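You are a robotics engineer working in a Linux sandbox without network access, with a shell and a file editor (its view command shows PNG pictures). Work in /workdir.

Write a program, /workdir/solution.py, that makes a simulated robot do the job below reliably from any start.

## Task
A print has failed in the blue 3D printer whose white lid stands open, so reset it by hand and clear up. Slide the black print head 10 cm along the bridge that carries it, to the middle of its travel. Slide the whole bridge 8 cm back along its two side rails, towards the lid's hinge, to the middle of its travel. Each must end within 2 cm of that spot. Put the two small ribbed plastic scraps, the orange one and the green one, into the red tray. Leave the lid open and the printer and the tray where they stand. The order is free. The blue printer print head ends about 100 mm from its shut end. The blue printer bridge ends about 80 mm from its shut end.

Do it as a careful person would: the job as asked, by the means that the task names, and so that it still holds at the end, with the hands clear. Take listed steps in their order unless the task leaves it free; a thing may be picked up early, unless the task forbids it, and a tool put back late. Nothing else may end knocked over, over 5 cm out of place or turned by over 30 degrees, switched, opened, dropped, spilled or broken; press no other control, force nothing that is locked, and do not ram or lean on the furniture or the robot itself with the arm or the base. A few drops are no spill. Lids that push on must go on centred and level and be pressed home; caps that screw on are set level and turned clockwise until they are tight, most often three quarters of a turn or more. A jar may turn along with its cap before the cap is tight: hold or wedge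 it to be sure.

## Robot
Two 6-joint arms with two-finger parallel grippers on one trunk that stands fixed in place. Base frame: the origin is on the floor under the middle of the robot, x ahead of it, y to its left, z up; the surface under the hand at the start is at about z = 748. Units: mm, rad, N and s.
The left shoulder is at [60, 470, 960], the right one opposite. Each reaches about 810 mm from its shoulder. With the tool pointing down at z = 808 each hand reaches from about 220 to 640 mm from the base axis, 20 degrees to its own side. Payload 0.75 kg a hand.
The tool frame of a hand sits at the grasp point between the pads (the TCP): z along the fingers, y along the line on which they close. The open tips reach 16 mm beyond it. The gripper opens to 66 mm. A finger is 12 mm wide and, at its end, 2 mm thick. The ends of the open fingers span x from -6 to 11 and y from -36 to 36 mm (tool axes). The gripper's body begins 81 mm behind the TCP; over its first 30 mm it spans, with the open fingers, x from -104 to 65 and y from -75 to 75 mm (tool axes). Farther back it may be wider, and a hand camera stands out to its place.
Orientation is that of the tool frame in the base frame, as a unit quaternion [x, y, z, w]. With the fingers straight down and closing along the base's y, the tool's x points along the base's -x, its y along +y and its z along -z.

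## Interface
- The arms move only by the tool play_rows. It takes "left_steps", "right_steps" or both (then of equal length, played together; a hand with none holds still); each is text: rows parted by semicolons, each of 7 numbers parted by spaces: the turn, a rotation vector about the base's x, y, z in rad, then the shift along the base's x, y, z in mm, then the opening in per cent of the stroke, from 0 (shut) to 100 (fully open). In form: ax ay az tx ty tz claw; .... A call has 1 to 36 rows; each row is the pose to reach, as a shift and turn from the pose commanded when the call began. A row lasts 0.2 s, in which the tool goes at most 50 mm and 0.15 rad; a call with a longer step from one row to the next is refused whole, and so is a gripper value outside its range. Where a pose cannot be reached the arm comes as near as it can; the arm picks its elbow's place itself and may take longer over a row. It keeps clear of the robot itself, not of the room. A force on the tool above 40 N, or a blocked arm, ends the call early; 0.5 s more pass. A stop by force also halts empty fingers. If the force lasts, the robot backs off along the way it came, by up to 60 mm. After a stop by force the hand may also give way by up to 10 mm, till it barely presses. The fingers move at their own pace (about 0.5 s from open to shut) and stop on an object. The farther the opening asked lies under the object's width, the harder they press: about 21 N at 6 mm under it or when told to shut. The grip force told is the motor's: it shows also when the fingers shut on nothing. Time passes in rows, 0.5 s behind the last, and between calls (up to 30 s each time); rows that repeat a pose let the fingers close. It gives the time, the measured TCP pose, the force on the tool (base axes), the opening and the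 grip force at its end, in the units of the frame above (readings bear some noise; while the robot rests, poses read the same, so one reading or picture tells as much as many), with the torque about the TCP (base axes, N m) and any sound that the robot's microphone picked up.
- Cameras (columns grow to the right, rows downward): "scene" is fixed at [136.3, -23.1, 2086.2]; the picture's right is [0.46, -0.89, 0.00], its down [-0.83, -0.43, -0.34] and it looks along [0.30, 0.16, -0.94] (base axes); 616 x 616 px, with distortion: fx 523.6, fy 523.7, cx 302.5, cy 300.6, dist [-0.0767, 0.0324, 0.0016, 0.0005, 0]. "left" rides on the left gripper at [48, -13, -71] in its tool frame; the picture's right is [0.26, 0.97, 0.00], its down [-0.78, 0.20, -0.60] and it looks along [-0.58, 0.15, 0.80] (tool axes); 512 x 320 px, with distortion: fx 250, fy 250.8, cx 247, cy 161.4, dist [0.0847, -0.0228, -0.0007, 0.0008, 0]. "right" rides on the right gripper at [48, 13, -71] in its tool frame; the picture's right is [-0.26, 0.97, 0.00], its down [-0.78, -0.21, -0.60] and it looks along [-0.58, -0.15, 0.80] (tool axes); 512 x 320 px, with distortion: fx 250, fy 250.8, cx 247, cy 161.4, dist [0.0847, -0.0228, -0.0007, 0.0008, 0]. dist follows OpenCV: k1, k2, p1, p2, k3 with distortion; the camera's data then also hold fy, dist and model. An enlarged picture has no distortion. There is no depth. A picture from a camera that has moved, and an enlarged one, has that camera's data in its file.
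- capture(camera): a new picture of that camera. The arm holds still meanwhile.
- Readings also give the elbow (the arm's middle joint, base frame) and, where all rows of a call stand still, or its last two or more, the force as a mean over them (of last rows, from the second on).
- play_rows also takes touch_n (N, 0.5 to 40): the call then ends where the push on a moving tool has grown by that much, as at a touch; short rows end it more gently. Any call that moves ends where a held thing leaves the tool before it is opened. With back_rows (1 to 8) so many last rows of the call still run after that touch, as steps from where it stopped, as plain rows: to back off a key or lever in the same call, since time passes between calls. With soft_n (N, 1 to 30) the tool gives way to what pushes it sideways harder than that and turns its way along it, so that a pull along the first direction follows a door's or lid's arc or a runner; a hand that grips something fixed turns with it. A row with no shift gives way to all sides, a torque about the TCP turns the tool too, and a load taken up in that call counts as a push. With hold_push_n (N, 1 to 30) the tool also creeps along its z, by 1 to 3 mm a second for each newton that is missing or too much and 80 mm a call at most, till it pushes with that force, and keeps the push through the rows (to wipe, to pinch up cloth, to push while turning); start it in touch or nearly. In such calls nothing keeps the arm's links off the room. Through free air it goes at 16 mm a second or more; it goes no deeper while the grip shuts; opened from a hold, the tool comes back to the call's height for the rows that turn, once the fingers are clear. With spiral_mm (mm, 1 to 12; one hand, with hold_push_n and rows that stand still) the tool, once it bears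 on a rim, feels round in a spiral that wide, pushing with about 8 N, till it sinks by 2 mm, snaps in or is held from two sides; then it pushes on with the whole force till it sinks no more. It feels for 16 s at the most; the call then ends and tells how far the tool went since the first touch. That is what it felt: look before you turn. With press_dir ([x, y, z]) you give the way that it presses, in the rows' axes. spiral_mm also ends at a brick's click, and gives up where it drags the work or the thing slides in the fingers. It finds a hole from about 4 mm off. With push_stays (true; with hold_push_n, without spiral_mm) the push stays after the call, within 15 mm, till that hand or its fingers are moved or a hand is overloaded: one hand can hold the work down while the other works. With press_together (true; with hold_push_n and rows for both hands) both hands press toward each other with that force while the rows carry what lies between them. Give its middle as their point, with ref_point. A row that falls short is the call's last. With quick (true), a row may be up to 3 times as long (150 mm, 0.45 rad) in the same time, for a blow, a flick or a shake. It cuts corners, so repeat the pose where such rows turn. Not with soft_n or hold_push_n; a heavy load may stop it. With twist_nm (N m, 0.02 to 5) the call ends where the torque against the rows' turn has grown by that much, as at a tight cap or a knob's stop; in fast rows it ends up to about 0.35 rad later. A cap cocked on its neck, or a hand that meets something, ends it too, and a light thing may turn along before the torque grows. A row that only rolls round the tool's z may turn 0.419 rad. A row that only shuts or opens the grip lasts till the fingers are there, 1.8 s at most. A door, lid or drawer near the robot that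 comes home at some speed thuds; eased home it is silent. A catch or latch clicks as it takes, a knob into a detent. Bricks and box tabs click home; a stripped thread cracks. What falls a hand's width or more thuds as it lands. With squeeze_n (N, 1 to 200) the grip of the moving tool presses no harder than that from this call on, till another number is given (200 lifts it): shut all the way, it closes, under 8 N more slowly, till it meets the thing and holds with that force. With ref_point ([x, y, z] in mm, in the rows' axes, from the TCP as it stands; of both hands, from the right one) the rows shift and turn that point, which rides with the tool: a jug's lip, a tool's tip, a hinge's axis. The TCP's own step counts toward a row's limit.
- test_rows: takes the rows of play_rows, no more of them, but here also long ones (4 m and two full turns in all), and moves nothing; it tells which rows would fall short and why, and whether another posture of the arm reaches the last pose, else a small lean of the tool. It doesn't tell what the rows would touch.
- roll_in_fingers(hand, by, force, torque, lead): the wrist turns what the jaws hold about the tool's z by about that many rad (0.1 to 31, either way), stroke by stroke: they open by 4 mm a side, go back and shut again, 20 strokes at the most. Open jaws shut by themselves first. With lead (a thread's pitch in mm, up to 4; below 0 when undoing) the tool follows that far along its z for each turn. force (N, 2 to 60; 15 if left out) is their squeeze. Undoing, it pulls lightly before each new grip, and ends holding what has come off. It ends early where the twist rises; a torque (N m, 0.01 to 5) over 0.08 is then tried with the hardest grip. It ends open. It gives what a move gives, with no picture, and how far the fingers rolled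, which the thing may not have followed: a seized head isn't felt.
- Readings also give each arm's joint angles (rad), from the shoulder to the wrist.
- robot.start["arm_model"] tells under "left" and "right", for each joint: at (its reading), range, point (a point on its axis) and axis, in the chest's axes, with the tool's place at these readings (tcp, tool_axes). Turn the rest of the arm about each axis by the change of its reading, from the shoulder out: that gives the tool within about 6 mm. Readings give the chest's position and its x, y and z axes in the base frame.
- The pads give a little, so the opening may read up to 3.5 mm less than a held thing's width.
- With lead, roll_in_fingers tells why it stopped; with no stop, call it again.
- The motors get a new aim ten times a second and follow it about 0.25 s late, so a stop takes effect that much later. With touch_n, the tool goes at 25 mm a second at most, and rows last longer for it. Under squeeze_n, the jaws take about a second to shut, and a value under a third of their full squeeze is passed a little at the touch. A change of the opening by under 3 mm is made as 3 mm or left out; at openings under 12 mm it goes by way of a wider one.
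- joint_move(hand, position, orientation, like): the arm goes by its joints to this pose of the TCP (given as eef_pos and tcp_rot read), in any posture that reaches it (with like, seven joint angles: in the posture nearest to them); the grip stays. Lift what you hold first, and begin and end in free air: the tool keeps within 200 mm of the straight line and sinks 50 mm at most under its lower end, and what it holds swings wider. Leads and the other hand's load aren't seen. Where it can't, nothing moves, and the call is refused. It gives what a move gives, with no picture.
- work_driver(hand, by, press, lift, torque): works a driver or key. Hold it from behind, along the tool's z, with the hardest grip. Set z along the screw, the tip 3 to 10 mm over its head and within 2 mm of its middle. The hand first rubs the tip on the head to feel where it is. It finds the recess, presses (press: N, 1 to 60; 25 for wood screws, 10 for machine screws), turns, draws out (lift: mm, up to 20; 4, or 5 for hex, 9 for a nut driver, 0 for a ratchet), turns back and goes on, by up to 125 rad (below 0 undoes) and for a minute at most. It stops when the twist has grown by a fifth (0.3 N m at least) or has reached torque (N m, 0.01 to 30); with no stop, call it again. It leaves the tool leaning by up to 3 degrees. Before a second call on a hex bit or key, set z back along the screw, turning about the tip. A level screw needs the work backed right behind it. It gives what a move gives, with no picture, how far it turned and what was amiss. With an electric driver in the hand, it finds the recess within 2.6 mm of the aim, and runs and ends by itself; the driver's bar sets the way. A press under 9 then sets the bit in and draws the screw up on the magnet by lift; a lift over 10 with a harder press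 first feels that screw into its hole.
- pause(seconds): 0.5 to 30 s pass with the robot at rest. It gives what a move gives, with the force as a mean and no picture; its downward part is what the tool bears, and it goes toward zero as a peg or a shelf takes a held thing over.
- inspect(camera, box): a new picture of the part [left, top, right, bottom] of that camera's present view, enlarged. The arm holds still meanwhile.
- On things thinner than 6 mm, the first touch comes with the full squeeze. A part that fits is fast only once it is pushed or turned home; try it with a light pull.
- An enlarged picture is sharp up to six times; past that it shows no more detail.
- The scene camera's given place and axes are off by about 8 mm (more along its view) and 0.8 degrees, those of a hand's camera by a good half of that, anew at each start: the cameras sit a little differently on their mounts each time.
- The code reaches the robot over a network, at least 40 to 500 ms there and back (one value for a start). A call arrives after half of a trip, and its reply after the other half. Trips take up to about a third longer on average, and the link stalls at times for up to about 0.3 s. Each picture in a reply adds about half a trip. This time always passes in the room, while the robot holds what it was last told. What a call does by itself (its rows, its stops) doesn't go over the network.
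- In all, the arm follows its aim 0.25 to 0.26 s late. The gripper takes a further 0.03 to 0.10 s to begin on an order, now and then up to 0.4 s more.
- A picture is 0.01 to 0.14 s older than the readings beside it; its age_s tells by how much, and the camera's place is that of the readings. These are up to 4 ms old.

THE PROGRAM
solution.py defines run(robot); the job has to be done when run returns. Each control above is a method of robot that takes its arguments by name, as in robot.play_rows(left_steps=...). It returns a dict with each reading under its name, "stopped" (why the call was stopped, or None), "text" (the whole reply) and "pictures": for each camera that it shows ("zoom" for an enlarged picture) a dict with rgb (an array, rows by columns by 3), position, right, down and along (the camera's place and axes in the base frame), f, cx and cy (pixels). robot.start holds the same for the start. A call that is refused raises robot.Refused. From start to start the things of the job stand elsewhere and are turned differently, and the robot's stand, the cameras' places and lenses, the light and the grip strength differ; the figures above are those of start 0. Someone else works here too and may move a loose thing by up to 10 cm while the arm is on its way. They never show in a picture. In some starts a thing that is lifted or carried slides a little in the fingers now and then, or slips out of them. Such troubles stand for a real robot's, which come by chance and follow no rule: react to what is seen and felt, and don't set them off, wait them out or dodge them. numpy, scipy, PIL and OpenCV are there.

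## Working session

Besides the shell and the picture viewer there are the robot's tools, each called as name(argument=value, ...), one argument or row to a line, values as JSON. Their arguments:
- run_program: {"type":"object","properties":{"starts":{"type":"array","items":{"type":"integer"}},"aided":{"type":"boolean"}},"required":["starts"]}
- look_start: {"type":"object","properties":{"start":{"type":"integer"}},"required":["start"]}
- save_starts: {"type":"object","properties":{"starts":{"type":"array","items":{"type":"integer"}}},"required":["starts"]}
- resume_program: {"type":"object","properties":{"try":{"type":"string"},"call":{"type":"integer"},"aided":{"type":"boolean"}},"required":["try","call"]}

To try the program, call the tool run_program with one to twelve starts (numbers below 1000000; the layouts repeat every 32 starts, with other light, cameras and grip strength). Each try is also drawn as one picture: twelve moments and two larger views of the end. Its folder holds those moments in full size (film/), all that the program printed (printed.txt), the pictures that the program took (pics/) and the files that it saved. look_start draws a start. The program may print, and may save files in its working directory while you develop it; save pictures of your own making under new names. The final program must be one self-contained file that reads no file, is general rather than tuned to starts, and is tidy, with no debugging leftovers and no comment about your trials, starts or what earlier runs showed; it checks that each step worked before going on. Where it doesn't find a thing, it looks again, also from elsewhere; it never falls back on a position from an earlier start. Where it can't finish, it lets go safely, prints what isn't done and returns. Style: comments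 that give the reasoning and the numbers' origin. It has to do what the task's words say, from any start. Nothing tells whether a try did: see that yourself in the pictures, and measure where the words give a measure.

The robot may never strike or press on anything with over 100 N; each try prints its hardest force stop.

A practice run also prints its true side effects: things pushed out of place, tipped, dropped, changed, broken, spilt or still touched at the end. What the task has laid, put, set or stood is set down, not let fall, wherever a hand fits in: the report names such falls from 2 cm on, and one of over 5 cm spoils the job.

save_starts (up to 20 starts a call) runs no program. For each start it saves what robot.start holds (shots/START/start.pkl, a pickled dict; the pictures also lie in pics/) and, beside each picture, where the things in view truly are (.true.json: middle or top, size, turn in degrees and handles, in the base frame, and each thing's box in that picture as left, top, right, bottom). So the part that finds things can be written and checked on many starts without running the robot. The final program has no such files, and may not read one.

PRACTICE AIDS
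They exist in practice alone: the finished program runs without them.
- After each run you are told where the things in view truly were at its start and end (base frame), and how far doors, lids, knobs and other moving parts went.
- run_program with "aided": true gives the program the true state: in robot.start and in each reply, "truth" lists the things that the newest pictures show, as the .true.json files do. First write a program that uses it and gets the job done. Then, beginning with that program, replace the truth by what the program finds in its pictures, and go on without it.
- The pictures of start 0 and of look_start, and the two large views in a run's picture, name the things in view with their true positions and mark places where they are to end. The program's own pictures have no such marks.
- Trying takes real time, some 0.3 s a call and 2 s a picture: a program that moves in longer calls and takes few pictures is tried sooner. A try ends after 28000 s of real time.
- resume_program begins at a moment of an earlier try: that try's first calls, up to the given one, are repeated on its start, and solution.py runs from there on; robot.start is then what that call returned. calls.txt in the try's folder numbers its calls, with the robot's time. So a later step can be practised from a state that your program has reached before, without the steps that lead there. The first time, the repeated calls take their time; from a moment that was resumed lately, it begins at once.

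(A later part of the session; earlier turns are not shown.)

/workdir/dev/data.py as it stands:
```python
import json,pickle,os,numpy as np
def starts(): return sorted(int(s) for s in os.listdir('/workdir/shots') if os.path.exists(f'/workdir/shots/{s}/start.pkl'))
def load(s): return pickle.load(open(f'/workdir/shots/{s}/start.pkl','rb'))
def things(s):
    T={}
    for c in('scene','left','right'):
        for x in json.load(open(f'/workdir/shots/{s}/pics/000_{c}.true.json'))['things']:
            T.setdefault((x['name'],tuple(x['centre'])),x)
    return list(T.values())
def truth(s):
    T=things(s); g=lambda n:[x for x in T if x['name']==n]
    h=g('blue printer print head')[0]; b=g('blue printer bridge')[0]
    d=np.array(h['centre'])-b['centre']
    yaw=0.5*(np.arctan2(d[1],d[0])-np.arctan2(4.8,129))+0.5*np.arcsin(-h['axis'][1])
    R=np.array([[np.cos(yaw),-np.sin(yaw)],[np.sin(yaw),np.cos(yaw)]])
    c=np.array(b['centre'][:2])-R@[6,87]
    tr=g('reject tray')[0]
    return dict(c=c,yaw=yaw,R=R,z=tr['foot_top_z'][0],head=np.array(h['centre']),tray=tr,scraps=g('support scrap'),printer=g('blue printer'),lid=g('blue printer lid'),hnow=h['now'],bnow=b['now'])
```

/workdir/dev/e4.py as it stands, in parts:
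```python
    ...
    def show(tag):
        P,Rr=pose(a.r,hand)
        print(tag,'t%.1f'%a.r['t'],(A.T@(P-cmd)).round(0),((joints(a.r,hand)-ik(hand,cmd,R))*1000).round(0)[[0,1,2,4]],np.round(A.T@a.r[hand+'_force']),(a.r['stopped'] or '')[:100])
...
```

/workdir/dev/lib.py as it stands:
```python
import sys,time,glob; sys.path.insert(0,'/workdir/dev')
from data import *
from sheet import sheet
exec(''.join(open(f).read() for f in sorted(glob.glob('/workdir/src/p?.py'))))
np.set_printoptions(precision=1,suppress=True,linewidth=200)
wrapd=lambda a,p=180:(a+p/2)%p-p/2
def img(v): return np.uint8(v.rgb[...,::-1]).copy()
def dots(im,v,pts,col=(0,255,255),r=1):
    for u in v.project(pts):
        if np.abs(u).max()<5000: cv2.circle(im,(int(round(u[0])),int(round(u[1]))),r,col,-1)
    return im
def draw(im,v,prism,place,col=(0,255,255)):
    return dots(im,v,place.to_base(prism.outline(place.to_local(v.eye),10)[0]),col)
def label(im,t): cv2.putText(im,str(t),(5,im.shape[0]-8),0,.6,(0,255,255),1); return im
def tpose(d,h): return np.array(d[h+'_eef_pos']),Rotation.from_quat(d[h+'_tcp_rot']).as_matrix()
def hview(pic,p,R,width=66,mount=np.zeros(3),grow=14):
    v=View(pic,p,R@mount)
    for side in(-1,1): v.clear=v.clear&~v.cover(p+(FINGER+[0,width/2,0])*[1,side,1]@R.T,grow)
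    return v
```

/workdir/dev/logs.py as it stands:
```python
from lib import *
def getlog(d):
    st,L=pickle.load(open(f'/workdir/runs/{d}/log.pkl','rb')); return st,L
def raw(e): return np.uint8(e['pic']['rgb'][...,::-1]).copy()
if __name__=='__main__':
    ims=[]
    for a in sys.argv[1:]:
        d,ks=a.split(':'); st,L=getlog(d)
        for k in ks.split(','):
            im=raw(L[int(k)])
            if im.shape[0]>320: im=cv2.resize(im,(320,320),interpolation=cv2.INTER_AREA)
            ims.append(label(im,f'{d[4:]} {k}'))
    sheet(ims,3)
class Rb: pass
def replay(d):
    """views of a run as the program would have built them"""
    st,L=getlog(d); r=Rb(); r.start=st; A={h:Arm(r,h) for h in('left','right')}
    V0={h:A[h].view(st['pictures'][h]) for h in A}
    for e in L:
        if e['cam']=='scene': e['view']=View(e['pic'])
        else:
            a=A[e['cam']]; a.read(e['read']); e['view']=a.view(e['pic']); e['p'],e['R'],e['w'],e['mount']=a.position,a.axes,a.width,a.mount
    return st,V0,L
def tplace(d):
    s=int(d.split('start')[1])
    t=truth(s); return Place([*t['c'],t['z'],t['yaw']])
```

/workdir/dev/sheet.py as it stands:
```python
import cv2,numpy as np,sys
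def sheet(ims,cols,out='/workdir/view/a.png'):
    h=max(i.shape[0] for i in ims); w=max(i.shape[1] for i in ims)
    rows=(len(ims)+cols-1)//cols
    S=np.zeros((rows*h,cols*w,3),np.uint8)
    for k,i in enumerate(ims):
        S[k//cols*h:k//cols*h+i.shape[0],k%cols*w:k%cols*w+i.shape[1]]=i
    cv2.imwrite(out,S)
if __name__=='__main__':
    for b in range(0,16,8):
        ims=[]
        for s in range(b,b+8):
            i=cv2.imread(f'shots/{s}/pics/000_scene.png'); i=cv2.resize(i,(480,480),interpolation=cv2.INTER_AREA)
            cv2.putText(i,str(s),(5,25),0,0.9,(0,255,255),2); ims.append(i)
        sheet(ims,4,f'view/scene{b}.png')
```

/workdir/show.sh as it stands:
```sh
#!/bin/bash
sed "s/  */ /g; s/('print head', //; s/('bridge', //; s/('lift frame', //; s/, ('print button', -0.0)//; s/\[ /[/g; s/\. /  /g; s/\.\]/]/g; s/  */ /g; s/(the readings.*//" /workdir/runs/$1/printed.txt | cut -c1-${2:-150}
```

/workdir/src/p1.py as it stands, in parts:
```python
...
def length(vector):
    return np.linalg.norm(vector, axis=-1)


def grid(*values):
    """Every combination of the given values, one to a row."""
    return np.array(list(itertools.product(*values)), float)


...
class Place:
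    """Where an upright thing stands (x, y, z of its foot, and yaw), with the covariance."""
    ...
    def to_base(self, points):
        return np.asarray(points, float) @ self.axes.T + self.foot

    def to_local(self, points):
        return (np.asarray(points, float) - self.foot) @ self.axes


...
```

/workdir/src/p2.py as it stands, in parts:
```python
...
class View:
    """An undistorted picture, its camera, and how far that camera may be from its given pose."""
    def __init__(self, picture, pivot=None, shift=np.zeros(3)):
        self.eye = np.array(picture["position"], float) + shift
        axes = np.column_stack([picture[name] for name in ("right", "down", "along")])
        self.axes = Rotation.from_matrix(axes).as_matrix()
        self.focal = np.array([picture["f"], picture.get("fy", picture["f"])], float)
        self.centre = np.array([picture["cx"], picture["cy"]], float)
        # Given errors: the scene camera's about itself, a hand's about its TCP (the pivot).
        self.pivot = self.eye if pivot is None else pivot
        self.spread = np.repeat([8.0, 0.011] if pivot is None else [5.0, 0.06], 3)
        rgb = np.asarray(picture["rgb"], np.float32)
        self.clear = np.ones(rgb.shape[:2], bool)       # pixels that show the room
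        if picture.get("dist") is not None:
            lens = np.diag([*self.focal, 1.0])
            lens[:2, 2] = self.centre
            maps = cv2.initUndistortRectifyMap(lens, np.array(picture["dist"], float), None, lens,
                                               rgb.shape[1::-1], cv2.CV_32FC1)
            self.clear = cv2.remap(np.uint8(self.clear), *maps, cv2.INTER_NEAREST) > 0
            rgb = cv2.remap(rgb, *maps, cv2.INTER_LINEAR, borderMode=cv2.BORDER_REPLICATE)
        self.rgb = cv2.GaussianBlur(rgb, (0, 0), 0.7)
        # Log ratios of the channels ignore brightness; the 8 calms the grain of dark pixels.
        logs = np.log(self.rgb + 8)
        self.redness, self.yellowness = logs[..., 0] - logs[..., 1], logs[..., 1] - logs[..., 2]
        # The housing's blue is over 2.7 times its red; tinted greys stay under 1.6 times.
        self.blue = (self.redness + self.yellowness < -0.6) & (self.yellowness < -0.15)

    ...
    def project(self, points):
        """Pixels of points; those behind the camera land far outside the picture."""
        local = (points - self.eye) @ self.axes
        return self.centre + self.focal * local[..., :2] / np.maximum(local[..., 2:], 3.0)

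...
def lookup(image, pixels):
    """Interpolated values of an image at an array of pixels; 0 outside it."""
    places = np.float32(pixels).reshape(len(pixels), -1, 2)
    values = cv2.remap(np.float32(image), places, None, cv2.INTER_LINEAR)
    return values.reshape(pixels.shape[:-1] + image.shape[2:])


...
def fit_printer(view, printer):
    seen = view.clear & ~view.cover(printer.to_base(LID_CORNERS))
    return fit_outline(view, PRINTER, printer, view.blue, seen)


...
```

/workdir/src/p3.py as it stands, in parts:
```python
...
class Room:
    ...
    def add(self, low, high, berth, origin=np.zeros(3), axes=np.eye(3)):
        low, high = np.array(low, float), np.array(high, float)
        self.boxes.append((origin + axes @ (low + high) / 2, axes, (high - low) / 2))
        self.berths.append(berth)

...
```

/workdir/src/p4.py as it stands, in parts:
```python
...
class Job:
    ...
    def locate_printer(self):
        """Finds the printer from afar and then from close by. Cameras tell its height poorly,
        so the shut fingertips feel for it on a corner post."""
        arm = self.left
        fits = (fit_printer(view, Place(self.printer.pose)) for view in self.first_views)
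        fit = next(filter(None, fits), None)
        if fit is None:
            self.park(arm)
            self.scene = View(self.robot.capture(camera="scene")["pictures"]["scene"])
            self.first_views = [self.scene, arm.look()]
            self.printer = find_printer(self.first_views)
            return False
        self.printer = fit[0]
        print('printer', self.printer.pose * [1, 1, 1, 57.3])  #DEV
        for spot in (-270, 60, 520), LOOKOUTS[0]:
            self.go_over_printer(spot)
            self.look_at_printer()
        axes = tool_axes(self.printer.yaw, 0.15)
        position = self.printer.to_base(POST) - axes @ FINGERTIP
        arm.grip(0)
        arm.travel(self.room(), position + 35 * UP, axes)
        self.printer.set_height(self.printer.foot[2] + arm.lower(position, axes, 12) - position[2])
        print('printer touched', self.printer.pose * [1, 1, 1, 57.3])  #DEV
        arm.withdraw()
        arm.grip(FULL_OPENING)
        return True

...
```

run_program(
  starts=[6,29,31,8],
  aided=true,
)

```text
start 6: the program ran to its end; ended at 206 s after 130 calls; force stops 1, the hardest at 40 N; side effects: none; picture: runs/015_start6/film.png
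truly, at the start (base frame, mm): blue printer print head middle [736.0, 644.0, 1076.0], slid to 0.0 (shut 0.0, open 200.0); blue printer bridge middle [607.0, 635.0, 1082.0], slid to 160.0 (shut 0.0, open 165.0); support scrap middle [515.0, 233.0, 757.0], turned 10.0 degrees; reject tray middle [723.0, 189.0, 770.0], turned 46.0 degrees; support scrap middle [511.0, -33.0, 757.0], turned 137.0 degrees; blue printer lid middle [611.0, 339.0, 1268.0], turned to 100.0 degrees (shut 0.0, open 100.0); filament spool middle [446.0, 542.0, 896.0], turned -88.0 degrees; blue printer lift frame middle [651.0, 483.0, 1079.0], slid to 0.4 (shut 0.0, open 144.0)
truly, at the end (base frame, mm): blue printer print head middle [642.0, 564.0, 1074.0], slid to 96.6 (shut 0.0, open 200.0); blue printer bridge middle [610.0, 558.0, 1080.0], slid to 82.9 (shut 0.0, open 165.0); reject tray middle [723.0, 189.0, 770.0], turned 46.0 degrees; support scrap middle [701.0, 137.0, 761.0], turned -161.0 degrees
truly, parts that move: blue printer print head slides from 0 (shut) to 200 (open) mm: 0 at the start, 0 to 96.6 on the way, 96.6 at the end; blue printer bridge slides from 0 (shut) to 165 (open) mm: 160 at the start, 82.7 to 160 on the way, 82.9 at the end; blue printer lid turns from 0 (shut) to 100 (open) degrees: 100 at the start, 100 to 100 on the way, 100 at the end; blue printer lift frame slides from 0 (shut) to 144 (open) mm: 0.4 at the start, 0.4 to 1.7 on the way, 1.7 at the end; blue printer door turns from 0 (shut) to 110 (open) degrees: 0 at the start, 0 to 0 on the way, 0 at the end; blue printer power switch turns from -12 (shut) to 12 (open) degrees: -12 at the start, -12 to -12 on the way, -12 at the end; blue printer stop button slides from 0 (shut) to 3 (open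) mm: -0 at the start, -0 to -0 on the way, -0 at the end; blue printer print button slides from 0 (shut) to 3 (open) mm: -0 at the start, -0 to -0 on the way, -0 at the end

start 29: the program ran to its end; ended at 186 s after 122 calls; force stops 0; side effects: none; picture: runs/015_start29/film.png
truly, at the start (base frame, mm): blue printer print head middle [679.0, 558.0, 1075.0], slid to 0.0 (shut 0.0, open 200.0); blue printer bridge middle [551.0, 543.0, 1081.0], slid to 160.0 (shut 0.0, open 165.0); support scrap middle [457.0, 29.0, 756.0], turned 67.0 degrees; reject tray middle [650.0, 116.0, 769.0], turned -86.0 degrees; support scrap middle [537.0, -113.0, 756.0], turned 34.0 degrees
truly, at the end (base frame, mm): blue printer print head middle [588.0, 474.0, 1074.0], slid to 97.4 (shut 0.0, open 200.0); blue printer bridge middle [557.0, 466.0, 1080.0], slid to 83.5 (shut 0.0, open 165.0); support scrap middle [646.0, 101.0, 765.0], turned 102.0 degrees; reject tray middle [650.0, 116.0, 769.0], turned -86.0 degrees; support scrap middle [621.0, 91.0, 760.0], turned 111.0 degrees; filament spool middle [394.0, 442.0, 895.0], turned -85.0 degrees
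truly, parts that move: blue printer print head slides from 0 (shut) to 200 (open) mm: 0 at the start, 0 to 97.4 on the way, 97.4 at the end; blue printer bridge slides from 0 (shut) to 165 (open) mm: 160 at the start, 81.2 to 160.6 on the way, 83.5 at the end; blue printer lid turns from 0 (shut) to 100 (open) degrees: 100 at the start, 100 to 100 on the way, 100 at the end; blue printer lift frame slides from 0 (shut) to 144 (open) mm: 0.4 at the start, 0.4 to 1.5 on the way, 1.5 at the end; blue printer door turns from 0 (shut) to 110 (open) degrees: 0 at the start, 0 to 0 on the way, 0 at the end; blue printer power switch turns from -12 (shut) to 12 (open) degrees: -12 at the start, -12 to -12 on the way, -12 at the end

start 31: the program ran to its end; ended at 275 s after 169 calls; force stops 0; side effects: none; picture: runs/015_start31/film.png
truly, at the start (base frame, mm): blue printer print head middle [673.0, 580.0, 1074.0], slid to 0.0 (shut 0.0, open 200.0); blue printer bridge middle [545.0, 564.0, 1080.0], slid to 160.0 (shut 0.0, open 165.0); support scrap middle [377.0, 198.0, 756.0], turned 33.0 degrees; reject tray middle [649.0, 103.0, 768.0], turned 148.0 degrees; support scrap middle [486.0, 48.0, 756.0], turned -106.0 degrees; blue printer power switch middle [398.0, 628.0, 856.0], turned to -12.0 degrees (shut -12.0, open 12.0); blue printer door middle [515.0, 637.0, 983.0], turned to 0.0 degrees (shut 0.0, open 110.0)
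truly, at the end (base frame, mm): blue printer print head middle [683.0, 474.0, 1072.0], slid to 0.0 (shut 0.0, open 200.0); blue printer bridge middle [554.0, 458.0, 1078.0], slid to 53.6 (shut 0.0, open 165.0); support scrap middle [600.0, 84.0, 760.0], turned 68.0 degrees; reject tray middle [649.0, 103.0, 768.0], turned 148.0 degrees; support scrap middle [573.0, 103.0, 760.0], turned -105.0 degrees; filament spool middle [389.0, 463.0, 894.0], turned -85.0 degrees
truly, parts that move: blue printer print head slides from 0 (shut) to 200 (open) mm: 0 at the start, 0 to 0 on the way, 0 at the end; blue printer bridge slides from 0 (shut) to 165 (open) mm: 160 at the start, 52.1 to 160 on the way, 53.6 at the end; blue printer power switch turns from -12 (shut) to 12 (open) degrees: -12 at the start, -12 to -12 on the way, -12 at the end; blue printer door turns from 0 (shut) to 110 (open) degrees: 0 at the start, 0 to 0 on the way, 0 at the end; blue printer lid turns from 0 (shut) to 100 (open) degrees: 100 at the start, 100 to 100 on the way, 100 at the end; blue printer lift frame slides from 0 (shut) to 144 (open) mm: 0.4 at the start, 0.4 to 2 on the way, 2 at the end

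start 8: the program ran to its end; ended at 151 s after 104 calls; force stops 0; side effects: none; picture: runs/015_start8/film.png
truly, at the start (base frame, mm): blue printer print head middle [664.0, 615.0, 1082.0], slid to 0.0 (shut 0.0, open 200.0); blue printer bridge middle [536.0, 597.0, 1088.0], slid to 160.0 (shut 0.0, open 165.0); support scrap middle [408.0, 147.0, 764.0], turned 129.0 degrees; reject tray middle [669.0, 126.0, 777.0], turned -16.0 degrees; support scrap middle [503.0, -45.0, 764.0], turned -102.0 degrees; blue printer door middle [505.0, 670.0, 992.0], turned to 0.0 degrees (shut 0.0, open 110.0); blue printer power switch middle [388.0, 660.0, 864.0], turned to -12.0 degrees (shut -12.0, open 12.0); filament spool middle [382.0, 494.0, 903.0], turned -84.0 degrees
truly, at the end (base frame, mm): blue printer print head middle [574.0, 527.0, 1081.0], slid to 98.6 (shut 0.0, open 200.0); blue printer bridge middle [544.0, 519.0, 1087.0], slid to 81.4 (shut 0.0, open 165.0); support scrap middle [646.0, 163.0, 768.0], turned 65.0 degrees; reject tray middle [669.0, 126.0, 777.0], turned -16.0 degrees; support scrap middle [611.0, 131.0, 768.0], turned -84.0 degrees; filament spool middle [382.0, 494.0, 903.0], turned -84.0 degrees
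truly, parts that move: blue printer print head slides from 0 (shut) to 200 (open) mm: 0 at the start, 0 to 98.6 on the way, 98.6 at the end; blue printer bridge slides from 0 (shut) to 165 (open) mm: 160 at the start, 81.4 to 160 on the way, 81.4 at the end; blue printer door turns from 0 (shut) to 110 (open) degrees: 0 at the start, 0 to 0 on the way, 0 at the end; blue printer power switch turns from -12 (shut) to 12 (open) degrees: -12 at the start, -12 to -12 on the way, -12 at the end; blue printer lid turns from 0 (shut) to 100 (open) degrees: 100 at the start, 100 to 100 on the way, 100 at the end; blue printer lift frame slides from 0 (shut) to 144 (open) mm: 0.4 at the start, 0.4 to 1.4 on the way, 1.4 at the end
```

```bash
cd /workdir && cat > brief.sh <<'E'
#!/bin/bash
/workdir/show.sh $1 110 | grep -E "${2:-HEAD|Setback|Not done|width|no fit|Trace|Error}" | sed 's/stopped in row [0-9]* //; s/; the commanded.*//; s/the force on the tool passed its limit at/FORCE/; s/second/\//' | tr '\n' ';'; echo
E
chmod +x brief.sh; for s in 6 29 31 8; do echo == $s; ./brief.sh 015_start$s | cut -c1-700; ./brief.sh 015_start$s 'tray .*cam'; done; ./show.sh 015_start31 130 | sed -n '/width/,$p' | head -14
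```

```text
== 6
HEAD [-3.6 156.3] fit 0.95 / 0.84;HEAD [-0.8 156.9] fit 0.99 / 0.82;HEAD [-0.5 159.3] fit 1.07 / 0.86;HEAD [1 159] fit 1.06 / 0.85;width 32.6;HEAD [-4 81] fit 0.95 / 0.84;HEAD [3 93.5] fit 0.84 / 0.48;width 42.5;Setback: (left hand): FORCE 40 N ;HEAD [60.9 82.2] fit 0.96 / 0.76;HEAD [53.8 90.1] fit 0.86 / 0.72;width 45.9;HEAD [84.2 82.1] fit 1.06 / 0.80;HEAD [87.4 89.2] fit 0.91 / 0.69;width 46.6;HEAD [99.8 80.2] fit 0.88 / 0.74;Setback: the orange scrap is no longer there;
tray [724 202.5 748.8 48.1] cam [-1.3 0.3 0.5 1.4 -1.6 -1.5] sd [4.9 6.1];tray [720.2 196.7 748.5 47.8] cam [-0.4 -1.6 -1.2 0.5 -0.5 -3.3] sd [8.8 7 ];
== 29
HEAD [-1 160.1] fit 1.03 / 0.91;HEAD [-2.7 159.6] fit 1.08 / 0.91;HEAD [-2.1 160.7] fit 1.07 / 0.89;HEAD [-1.4 159.5] fit 1.12 / 0.82;width 32.9;HEAD [-3.8 80.5] fit 1.01 / 0.94;HEAD [-5.6 85.6] fit 0.76 / 0.41;width 42.9;HEAD [51.7 82.3] fit 1.11 / 0.81;HEAD [44.6 87.1] fit 0.76 / 0.56;width 45.5;HEAD [95.1 82.1] fit 1.00 / 0.84;Setback: the scrap is not in the fingers;
tray [653.7 119.8 745.6 94.2] cam [-1.9 -0.9 -3.3 -0.9 1.4 -1.2] sd [5.4 6.3];tray [653.3 119.3 745.8 94.1] cam [-2 -0.9 -3.7 -0.7 1.6 -1.1] sd [5.2 6.5];
== 31
HEAD [-5.8 158.6] fit 1.04 / 0.88;HEAD [-4.7 159.7] fit 1.07 / 0.95;HEAD [-2.1 161.2] fit 1.06 / 0.94;HEAD [-4.8 161.7] fit 1.04 / 0.77;width 32.0;HEAD [60.8 99.5] fit 0.98 / 0.91;HEAD [-3.1 78.7] fit 0.85 / 0.73;Setback: the bridge is not under the hand;HEAD [62.6 99.7] fit 0.93 / 0.93;HEAD [0.7 85.5] fit 0.80 / 0.62;width 35.6;HEAD [60.3 92.1] fit 1.03 / 0.91;HEAD [0.2 75.3] fit 0.92 / 0.59;width 36.4;HEAD [60 85.3] fit 0.96 / 0.87;HEAD [-1.5 65.4] fit 0.79 / 0.57;width 36.0;HEAD [60.2 86.8] fit 1.03 / 0.88;HEAD [-1.2 66.7] fit 0.90 / 0.62;Setback: the bridge is not under the hand;HEAD [61 86.8] fit 1.00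 / 0.89;HEAD [-1.5 65.9] fit 0.80 / 0.56;Setback: the bridge is not under the hand;HEAD
tray [657.6 120.2 744.1 147.8] cam [-2.7 -4.2 -0.9 1.1 -1.9 -5.7] sd [5 6.9];tray [658 121 744.1 -32.2] cam [-2.8 -4.3 -1 1.2 -1.7 -5.5] sd [5.2 6.9];
== 8
HEAD [-3.6 157.8] fit 1.02 / 0.87;HEAD [-3.2 159.3] fit 1.07 / 0.96;HEAD [-2.8 159.5] fit 1.09 / 0.95;HEAD [-3.9 157.6] fit 1.09 / 0.77;width 31.9;HEAD [-5.5 81.1] fit 1.04 / 0.93;HEAD [-3.4 83.8] fit 0.80 / 0.43;width 42.3;HEAD [55.3 82.3] fit 1.11 / 0.86;HEAD [53 81.2] fit 0.87 / 0.57;width 45.5;HEAD [99.9 79.5] fit 1.04 / 0.86;
tray [664 114.8 757.7 -17.3] cam [-0.5 1.9 -0.9 0.6 0.6 2.5] sd [8.1 6.4];tray [665.3 115.3 757.6 -17.1] cam [-0.7 1.8 -0.7 0.9 0.3 2.2] sd [8.1 6.6];
width 32.0
 #24 l slide to [511 472 1087] err [-1.7 6.2 -3.4] way -+-+-- lead [-2 0 -5 -21 -24 4] F [-8 2 -1] w 31.8 bend 1.41
 #25 l slide to [512 466 1087] err [-1.6 4.1 -3.5] way ---+-- lead [1 -2 -6 -19 -24 8] F [-12 2 -1] w 31.8 bend 1.40
 #27 l settle to [512 467 1136] err [0.5 0.2 -3.3] way -+--++ lead [9 3 -13 -20 2 18] F [-14 0 -9] w 53.8 bend 1.21
 #29 l go_over_p to [381 507 1247] err [0.7 -1.8 5.1] way ++--++ lead [21 -21 8 -25 -2 10] F [-6 -1 -13] w 65.8 bend 0.82
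 #30 pic4 left [0.0), 68.2), 0.8)]
printer [544.6 471 746.8 5.1] cam [0.1 -0.1 0.3 3.1 -2.2 0.7] mount [6.1 1 -0.1]
HEAD [60.8 99.5] fit 0.98 second 0.91
gantry [40 0] spare 0.70
gantry [40 0] spare 0.70
gantry [40 0] spare 0.69
 #31 l slide to [590 503 1135] err [-1.1 5.4 -11.8] way -+-+-- lead [6 -3 2 -21 -12 16] F [-1 0 4] w 65.8 bend 1.10
 #32 l settle to [590 503 1135] err [1.3 -0.5 -6.5] way -----+ lead [6 -37 -6 -18 -6 20] F [0 1 -9] w 65.8 bend 1.09
 #33 pic5 left [0.0), 68.2), 0.8)]
```

```bash
cd /workdir/dev && python logs.py 015_start31:3,4,5 015_start6:4,5,10 015_start29:4,8 015_start8:4
```

```text
(no output)
```

View /workdir/view/a.png

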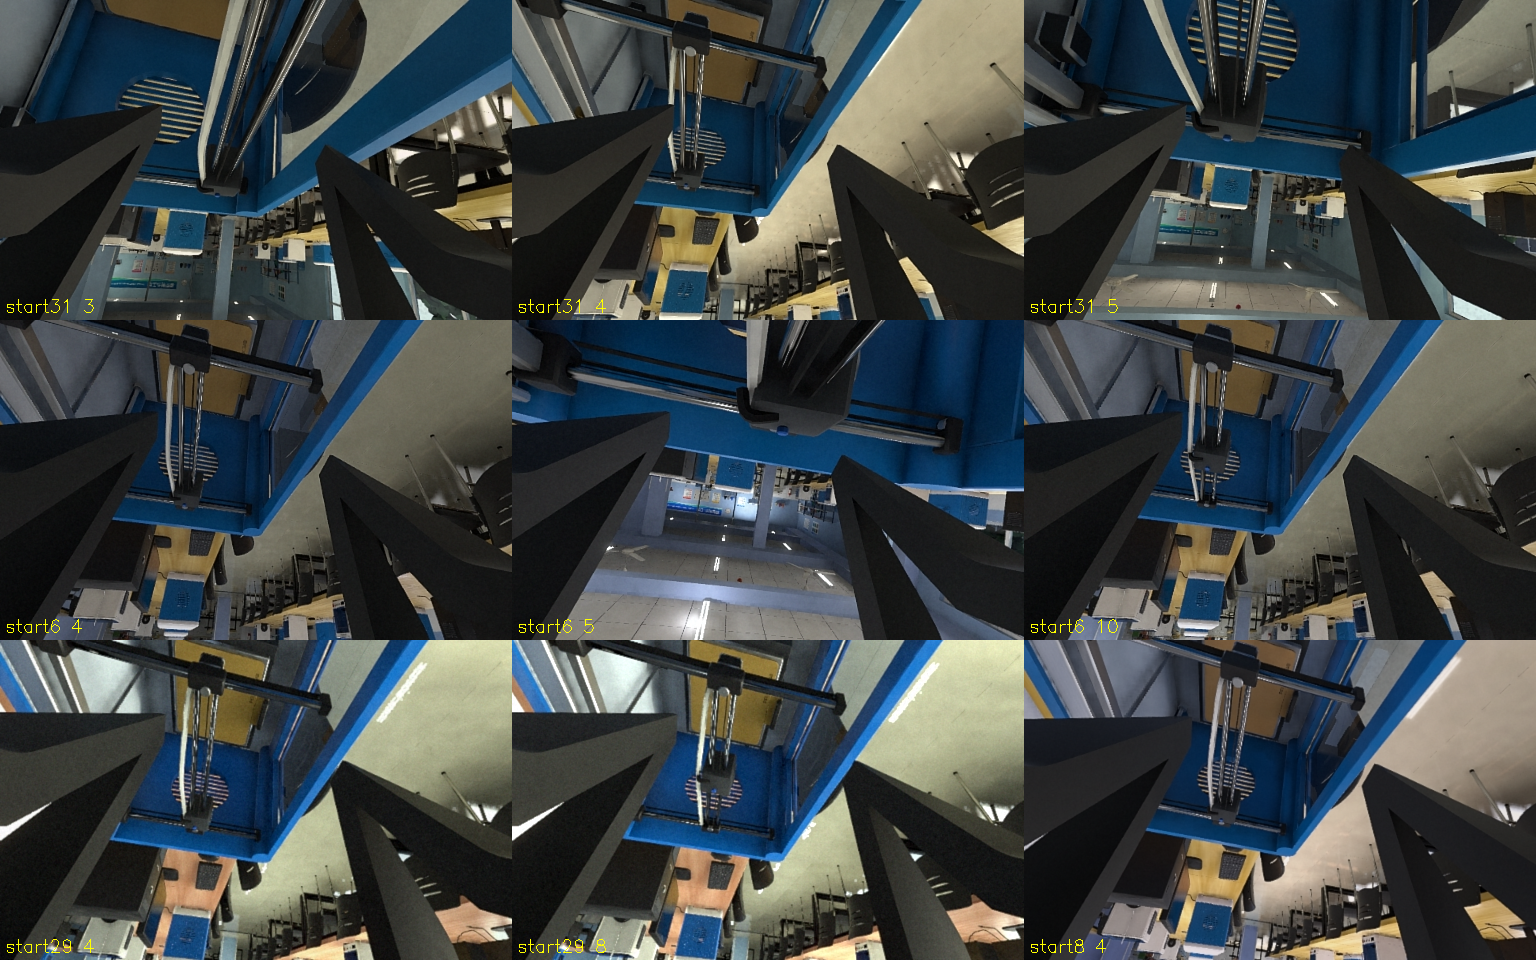

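```bash
cd /workdir/dev && cat > t_head0.py <<'E'
from logs import *
import os
os.makedirs('heads',exist_ok=True)
for d in sorted(os.listdir('/workdir/runs')):
    if not os.path.exists(f'/workdir/runs/{d}/log.pkl') or int(d[:3])<10 or os.path.exists(f'heads/{d}.pkl'): continue
    st,V0,L=replay(d); P=tplace(d); P.covariance=np.diag(np.square([4,4,1.5,.015]))
    now={}; out=[]
    for k,e in enumerate(L):
        for x in e['truth'] or []:
            if 'now' in x: now[x['name']]=x['now']
        if e['cam']!='left' or not {'look_at_printer','look_into_printer'}&set(e['by']) or not now: continue
        fit=fit_printer(e['view'],P)
        if fit is None: print(d,k,'nofit'); continue
        v=fit[1]; h=np.array([135-now.get('blue printer print head',0),now.get('blue printer bridge',160)-68.5])
        out.append(dict(d=d,k=k,view=v.__dict__,P=fit[0].pose,h=h,sink=now.get('blue printer lift frame',0)))
        for n in('redness','yellowness','rgb'): v.__dict__[n]=np.float16(v.__dict__[n])
    pickle.dump(out,open(f'heads/{d}.pkl','wb'))
E
python t_head0.py; cat > t_head1.py <<'E'
from lib import *
def heads(maxsink=6):
    for f in sorted(glob.glob('heads/*.pkl')):
      for e in pickle.load(open(f,'rb')):
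        if e['sink']>maxsink: continue
        v=View.__new__(View); v.__dict__=e['view']; e['view']=v
        for n in('redness','yellowness','rgb'): v.__dict__[n]=np.float32(v.__dict__[n])
        e['P']=Place(e['P']); e['dist']=length(e['P'].to_base([*e['h'],340])-v.eye); e['high']=e['P'].to_local(v.eye)[2]>490
        yield e
if __name__=='__main__':
  seen=set()
  for e in heads():
    v,P,h=e['view'],e['P'],e['h']; s=e['d'][4:]
    if not e['high'] or e['k']==0 or (s,h[0]<100) in seen: continue
    seen.add((s,h[0]<100))
    ref=np.median(v.rgb[v.blue,2]); R=v.rgb[...,0]/ref; D=cv2.dilate(R,np.ones((3,3)))
    g=lambda im,pts:lookup(im,v.project(P.to_base(pts)))
    top=grid((-12,-4,4,14),(-8,8,14),[348])+[*h,0]; low=grid([-15],(-14,-8,0,8),(308,318))+[*h,0]; face=grid([-19],(-12,-5,5,16),(336,342))+[*h,0]
    tube=grid(range(-70,100,10),[-21],[340])+[0,h[1],0]; gr=grid([206],range(-30,31,5),range(180,230,5))
    p=lambda a:'%3d %3d %3d |'%tuple(100*np.percentile(a,[10,50,90]))
    print('%-8s %3.0f ref %3.0f'%(s,h[0],ref),'top',p(g(R,top)),'face',p(g(R,face)),'low',p(g(R,low)),'tube',p(g(R,tube)),'grille',p(g(R,gr)),'dil',p(g(D,gr)))
E
python t_head1.py
```

```text
start0   135 ref  97 top  46  59  61 | face  21  25  37 | low  17  46 143 | tube 118 206 213 | grille  75  91 113 | dil  96 112 130 |
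start4   135 ref  91 top  47  54  56 | face  18  26  29 | low  31  49  81 | tube 156 200 215 | grille  51  71  93 | dil  83  98 113 |
start1   135 ref 109 top  51  57  59 | face  22  25  29 | low  23  40 125 | tube 139 195 209 | grille  58  76  93 | dil  84  98 111 |
start10  135 ref  92 top  48  57  58 | face  23  27  30 | low  24  47 177 | tube  66 166 200 | grille  63  86 109 | dil  91 104 127 |
start11  135 ref 100 top  53  59  60 | face  21  27  30 | low  24  48  72 | tube 142 187 208 | grille  55  74  96 | dil  84  97 118 |
start15  135 ref  98 top  46  52  54 | face  20  24  28 | low  22  28 126 | tube 114 180 200 | grille  51  68 100 | dil  82 100 122 |
start21  135 ref  86 top  46  53  56 | face  17  21  25 | low  20  39 120 | tube 137 179 191 | grille  48  69  96 | dil  81  96 119 |
start30  135 ref  89 top  45  52  54 | face  21  24  26 | low  21  35  86 | tube  84 200 221 | grille  64  83 110 | dil  91 111 126 |
start6   135 ref  86 top  47  53  54 | face  20  24  28 | low  19  29  58 | tube 136 166 197 | grille  40  67  95 | dil  82  99 116 |
start5   135 ref  97 top  47  55  61 | face  21  23  27 | low  24  45 136 | tube 136 191 203 | grille  39  56  84 | dil  75  84 109 |
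start15   91 ref  96 top  42  58  61 | face  23  28  31 | low  19  23  70 | tube 115 187 212 | grille  53  83 184 | dil  87 113 211 |
start29  135 ref 112 top  39  53  54 | face  18  23  25 | low  20  27 104 | tube 121 195 208 | grille  53  72 103 | dil  85 102 123 |
start29   88 ref 101 top  45  56  62 | face  22  28  37 | low  27  35  52 | tube 118 169 216 | grille  23  37 124 | dil  27  50 193 |
start4    76 ref  99 top  54  62  64 | face  25  33  36 | low  28  60  97 | tube  79 151 216 | grille  25  39 184 | dil  30  73 213 |
start31  135 ref  69 top  55  65  68 | face  20  24  28 | low  20  39 122 | tube 149 221 244 | grille  41  77 109 | dil  93 118 141 |
start6    87 ref  96 top  49  55  58 | face  21  26  30 | low  23  45  85 | tube  98 125 197 | grille  23  45  83 | dil  26  74 102 |
start8   135 ref  90 top  50  55  57 | face  18  21  25 | low  24  41  70 | tube 133 178 205 | grille  46  74  97 | dil  88 105 124 |
start8    81 ref  90 top  51  62  64 | face  21  27  31 | low  27  57  99 | tube  57 118 215 | grille  21  33 103 | dil  28  54 127 |
```

```bash
cd /workdir && ls && cat build.sh && cat src/p1.py
```

```text
__pycache__
brief.sh
build.sh
dev
pics
runs
shots
show.sh
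solution.py
src
start0
view
#!/bin/bash
cd /workdir
if [ "$1" = final ]; then cat src/p?.py | grep -v '#DEV$' > solution.py; else cat src/p?.py dev/wrap.py $1 > solution.py; fi
python -m py_compile solution.py && wc -l solution.py
"""Reset the blue printer by hand and put the two scraps into the red tray.

The scene camera tells roughly where things stand. Its place and the arms' readings are both
off by more than a grip allows, so the hand's own camera guides each last approach and checks
each result. Arm paths are planned against a model of the printer, its lid and the tray.
Units are mm, rad and N.
"""
import collections
import contextlib
import copy
import itertools

import cv2
import numpy as np
from scipy.spatial.transform import Rotation

UP = np.array([0.0, 0.0, 1.0])


class Trouble(Exception):
    """A step cannot be done, or did not work."""


def turn(axis, angle):
    """Rotation matrix about base axis 0, 1 or 2; an array of angles gives a stack."""
    angle = np.asarray(angle, float)
    i, j = (axis + 1) % 3, (axis + 2) % 3
    matrix = np.zeros(angle.shape + (3, 3))
    matrix[..., axis, axis] = 1
    matrix[..., i, i] = matrix[..., j, j] = np.cos(angle)
    matrix[..., j, i], matrix[..., i, j] = np.sin(angle), -np.sin(angle)
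    return matrix


def from_rotvec(vector):
    return Rotation.from_rotvec(vector).as_matrix()


def to_rotvec(matrix):
    return Rotation.from_matrix(matrix).as_rotvec()


def angle_between(axes, other):
    return np.arccos(np.clip((np.sum(axes * other, (-2, -1)) - 1) / 2, -1, 1))


def length(vector):
    return np.linalg.norm(vector, axis=-1)


def grid(*values):
    """Every combination of the given values, one to a row."""
    return np.array(list(itertools.product(*values)), float)


def box_corners(low, high):
    return grid(*zip(low, high))


def cheapest(cost, low, high):
    """The least cost and its values between low and high, by random trials round the best."""
    random = np.random.default_rng(0)
    tries = random.uniform(low, high, (6000, len(low)))
    for spread in np.geomspace(0.12, 0.02, 6):
        leaders = tries[np.argsort(cost(tries))[:20]]
        nudges = random.normal(0, spread, (30, *leaders.shape)) * np.subtract(high, low)
        tries = np.vstack([leaders, *np.clip(leaders + nudges, low, high)])
    costs = cost(tries)
    return costs.min(), tries[np.argmin(costs)]


# ---------------------------------------------------------------------------------------------
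# The things. Sizes were measured in enlarged pictures. The printer's frame lies on the table
# under its middle: x runs along the bridge away from the robot, y from the hinge to the door.

TABLE_Z = 748.0                     # given, to within about 1 cm


class Place:
    """Where an upright thing stands (x, y, z of its foot, and yaw), with the covariance."""

    def __init__(self, pose, spread=(30.0, 30.0, 7.0, 0.1)):
        self.pose = np.array(pose, float)
        self.covariance = np.diag(np.square(spread))

    @property
    def foot(self):
        return self.pose[:3]

    @property
    def yaw(self):
        return self.pose[3]

    @property
    def axes(self):
        return turn(2, self.yaw)

    def set_height(self, z):
        """Takes in a height felt to 1 mm, and what follows from it along the lines of sight."""
        gain = self.covariance[2] / (self.covariance[2, 2] + 1.0)
        self.pose = self.pose + gain * (z - self.pose[2])
        self.covariance = self.covariance - np.outer(gain, self.covariance[2])

    def to_base(self, points):
        return np.asarray(points, float) @ self.axes.T + self.foot

    def to_local(self, points):
        return (np.asarray(points, float) - self.foot) @ self.axes


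class Prism:
    """An upright box with rounded corners."""

    def __init__(self, size, radius, low, high):
        self.half, self.low, self.high = np.array(size) / 2, low, high
        angles = np.radians(np.add.outer([0, 90, 180, 270], [0, 30, 60, 90]))
        centres = np.array([[1, 1], [-1, 1], [-1, -1], [1, -1]]) * (self.half - radius)
        arcs = radius * np.stack([np.cos(angles), np.sin(angles)], -1)
        ring = (centres[:, None] + arcs).reshape(-1, 2)
        self.bottom, self.top = (np.c_[ring, np.full(len(ring), z)] for z in (low, high))
        self.corners = np.vstack([self.bottom, self.top])

    def outline(self, eye, spacing):
        """Points on the edges that bound the prism as seen from eye, and the edges' directions."""
        n = len(self.top)
        normals = np.cross(np.roll(self.top, -1, 0) - self.top, UP)
        facing = np.sum(normals * (eye - self.top), 1) > 0
        edges = []
        for i in range(n):
            if facing[i] != (eye[2] > self.high):
                edges.append((self.top[i], self.top[(i + 1) % n]))
            if facing[i]:
                edges.append((self.bottom[i], self.bottom[(i + 1) % n]))
            if facing[i] != facing[i - 1]:
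                edges.append((self.bottom[i], self.top[i]))
        return sample_edges(edges, spacing)


def sample_edges(edges, spacing):
    points, directions = [], []
    for start, end in np.asarray(edges, float):
        count = max(1, round(length(end - start) / spacing))
        points.extend(start + np.outer((np.arange(count) + 0.5) / count, end - start))
        directions.extend([(end - start) / length(end - start)] * count)
    return np.array(points), np.array(directions)


PRINTER = Prism((436.0, 316.0), 20.0, 66.0, 360.0)      # the blue housing over its white base
POST = np.array([-198.0, 138.0, 360.0])                 # the flat top of its nearest corner post
LID_HINGE = np.array([0.0, -162.0, 361.0])
LID_AXES = turn(0, np.radians(100))                     # it stands open by 100 degrees
LID_BOX = (-222.0, 0.0, 0.0), (222.0, 335.0, 42.0)      # from the hinge, in the lid's axes
LID_CORNERS = box_corners(*LID_BOX) @ LID_AXES.T + LID_HINGE

HEAD_GOAL = np.array([35.0, 11.5])      # the head's middle with both slides at mid travel
HEAD_TRAVEL = np.array([100.0, 80.0])   # from there to the slides' ends, as the task says
HEAD_TOP = 348.0                        # the head is 40 mm square and reaches down to 303
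TUBE = grid(range(-70, 121, 10), (-23, -21, -19), [340])    # white; y from the head's middle

TRAY = Prism((179.0, 140.0), 20.0, 0.0, 40.0)
TRAY_FLOOR = 4.0                        # also the thickness of its walls
SCRAP_SIZE = np.array([32.0, 22.0, 15.0])   # varies by some percent
```

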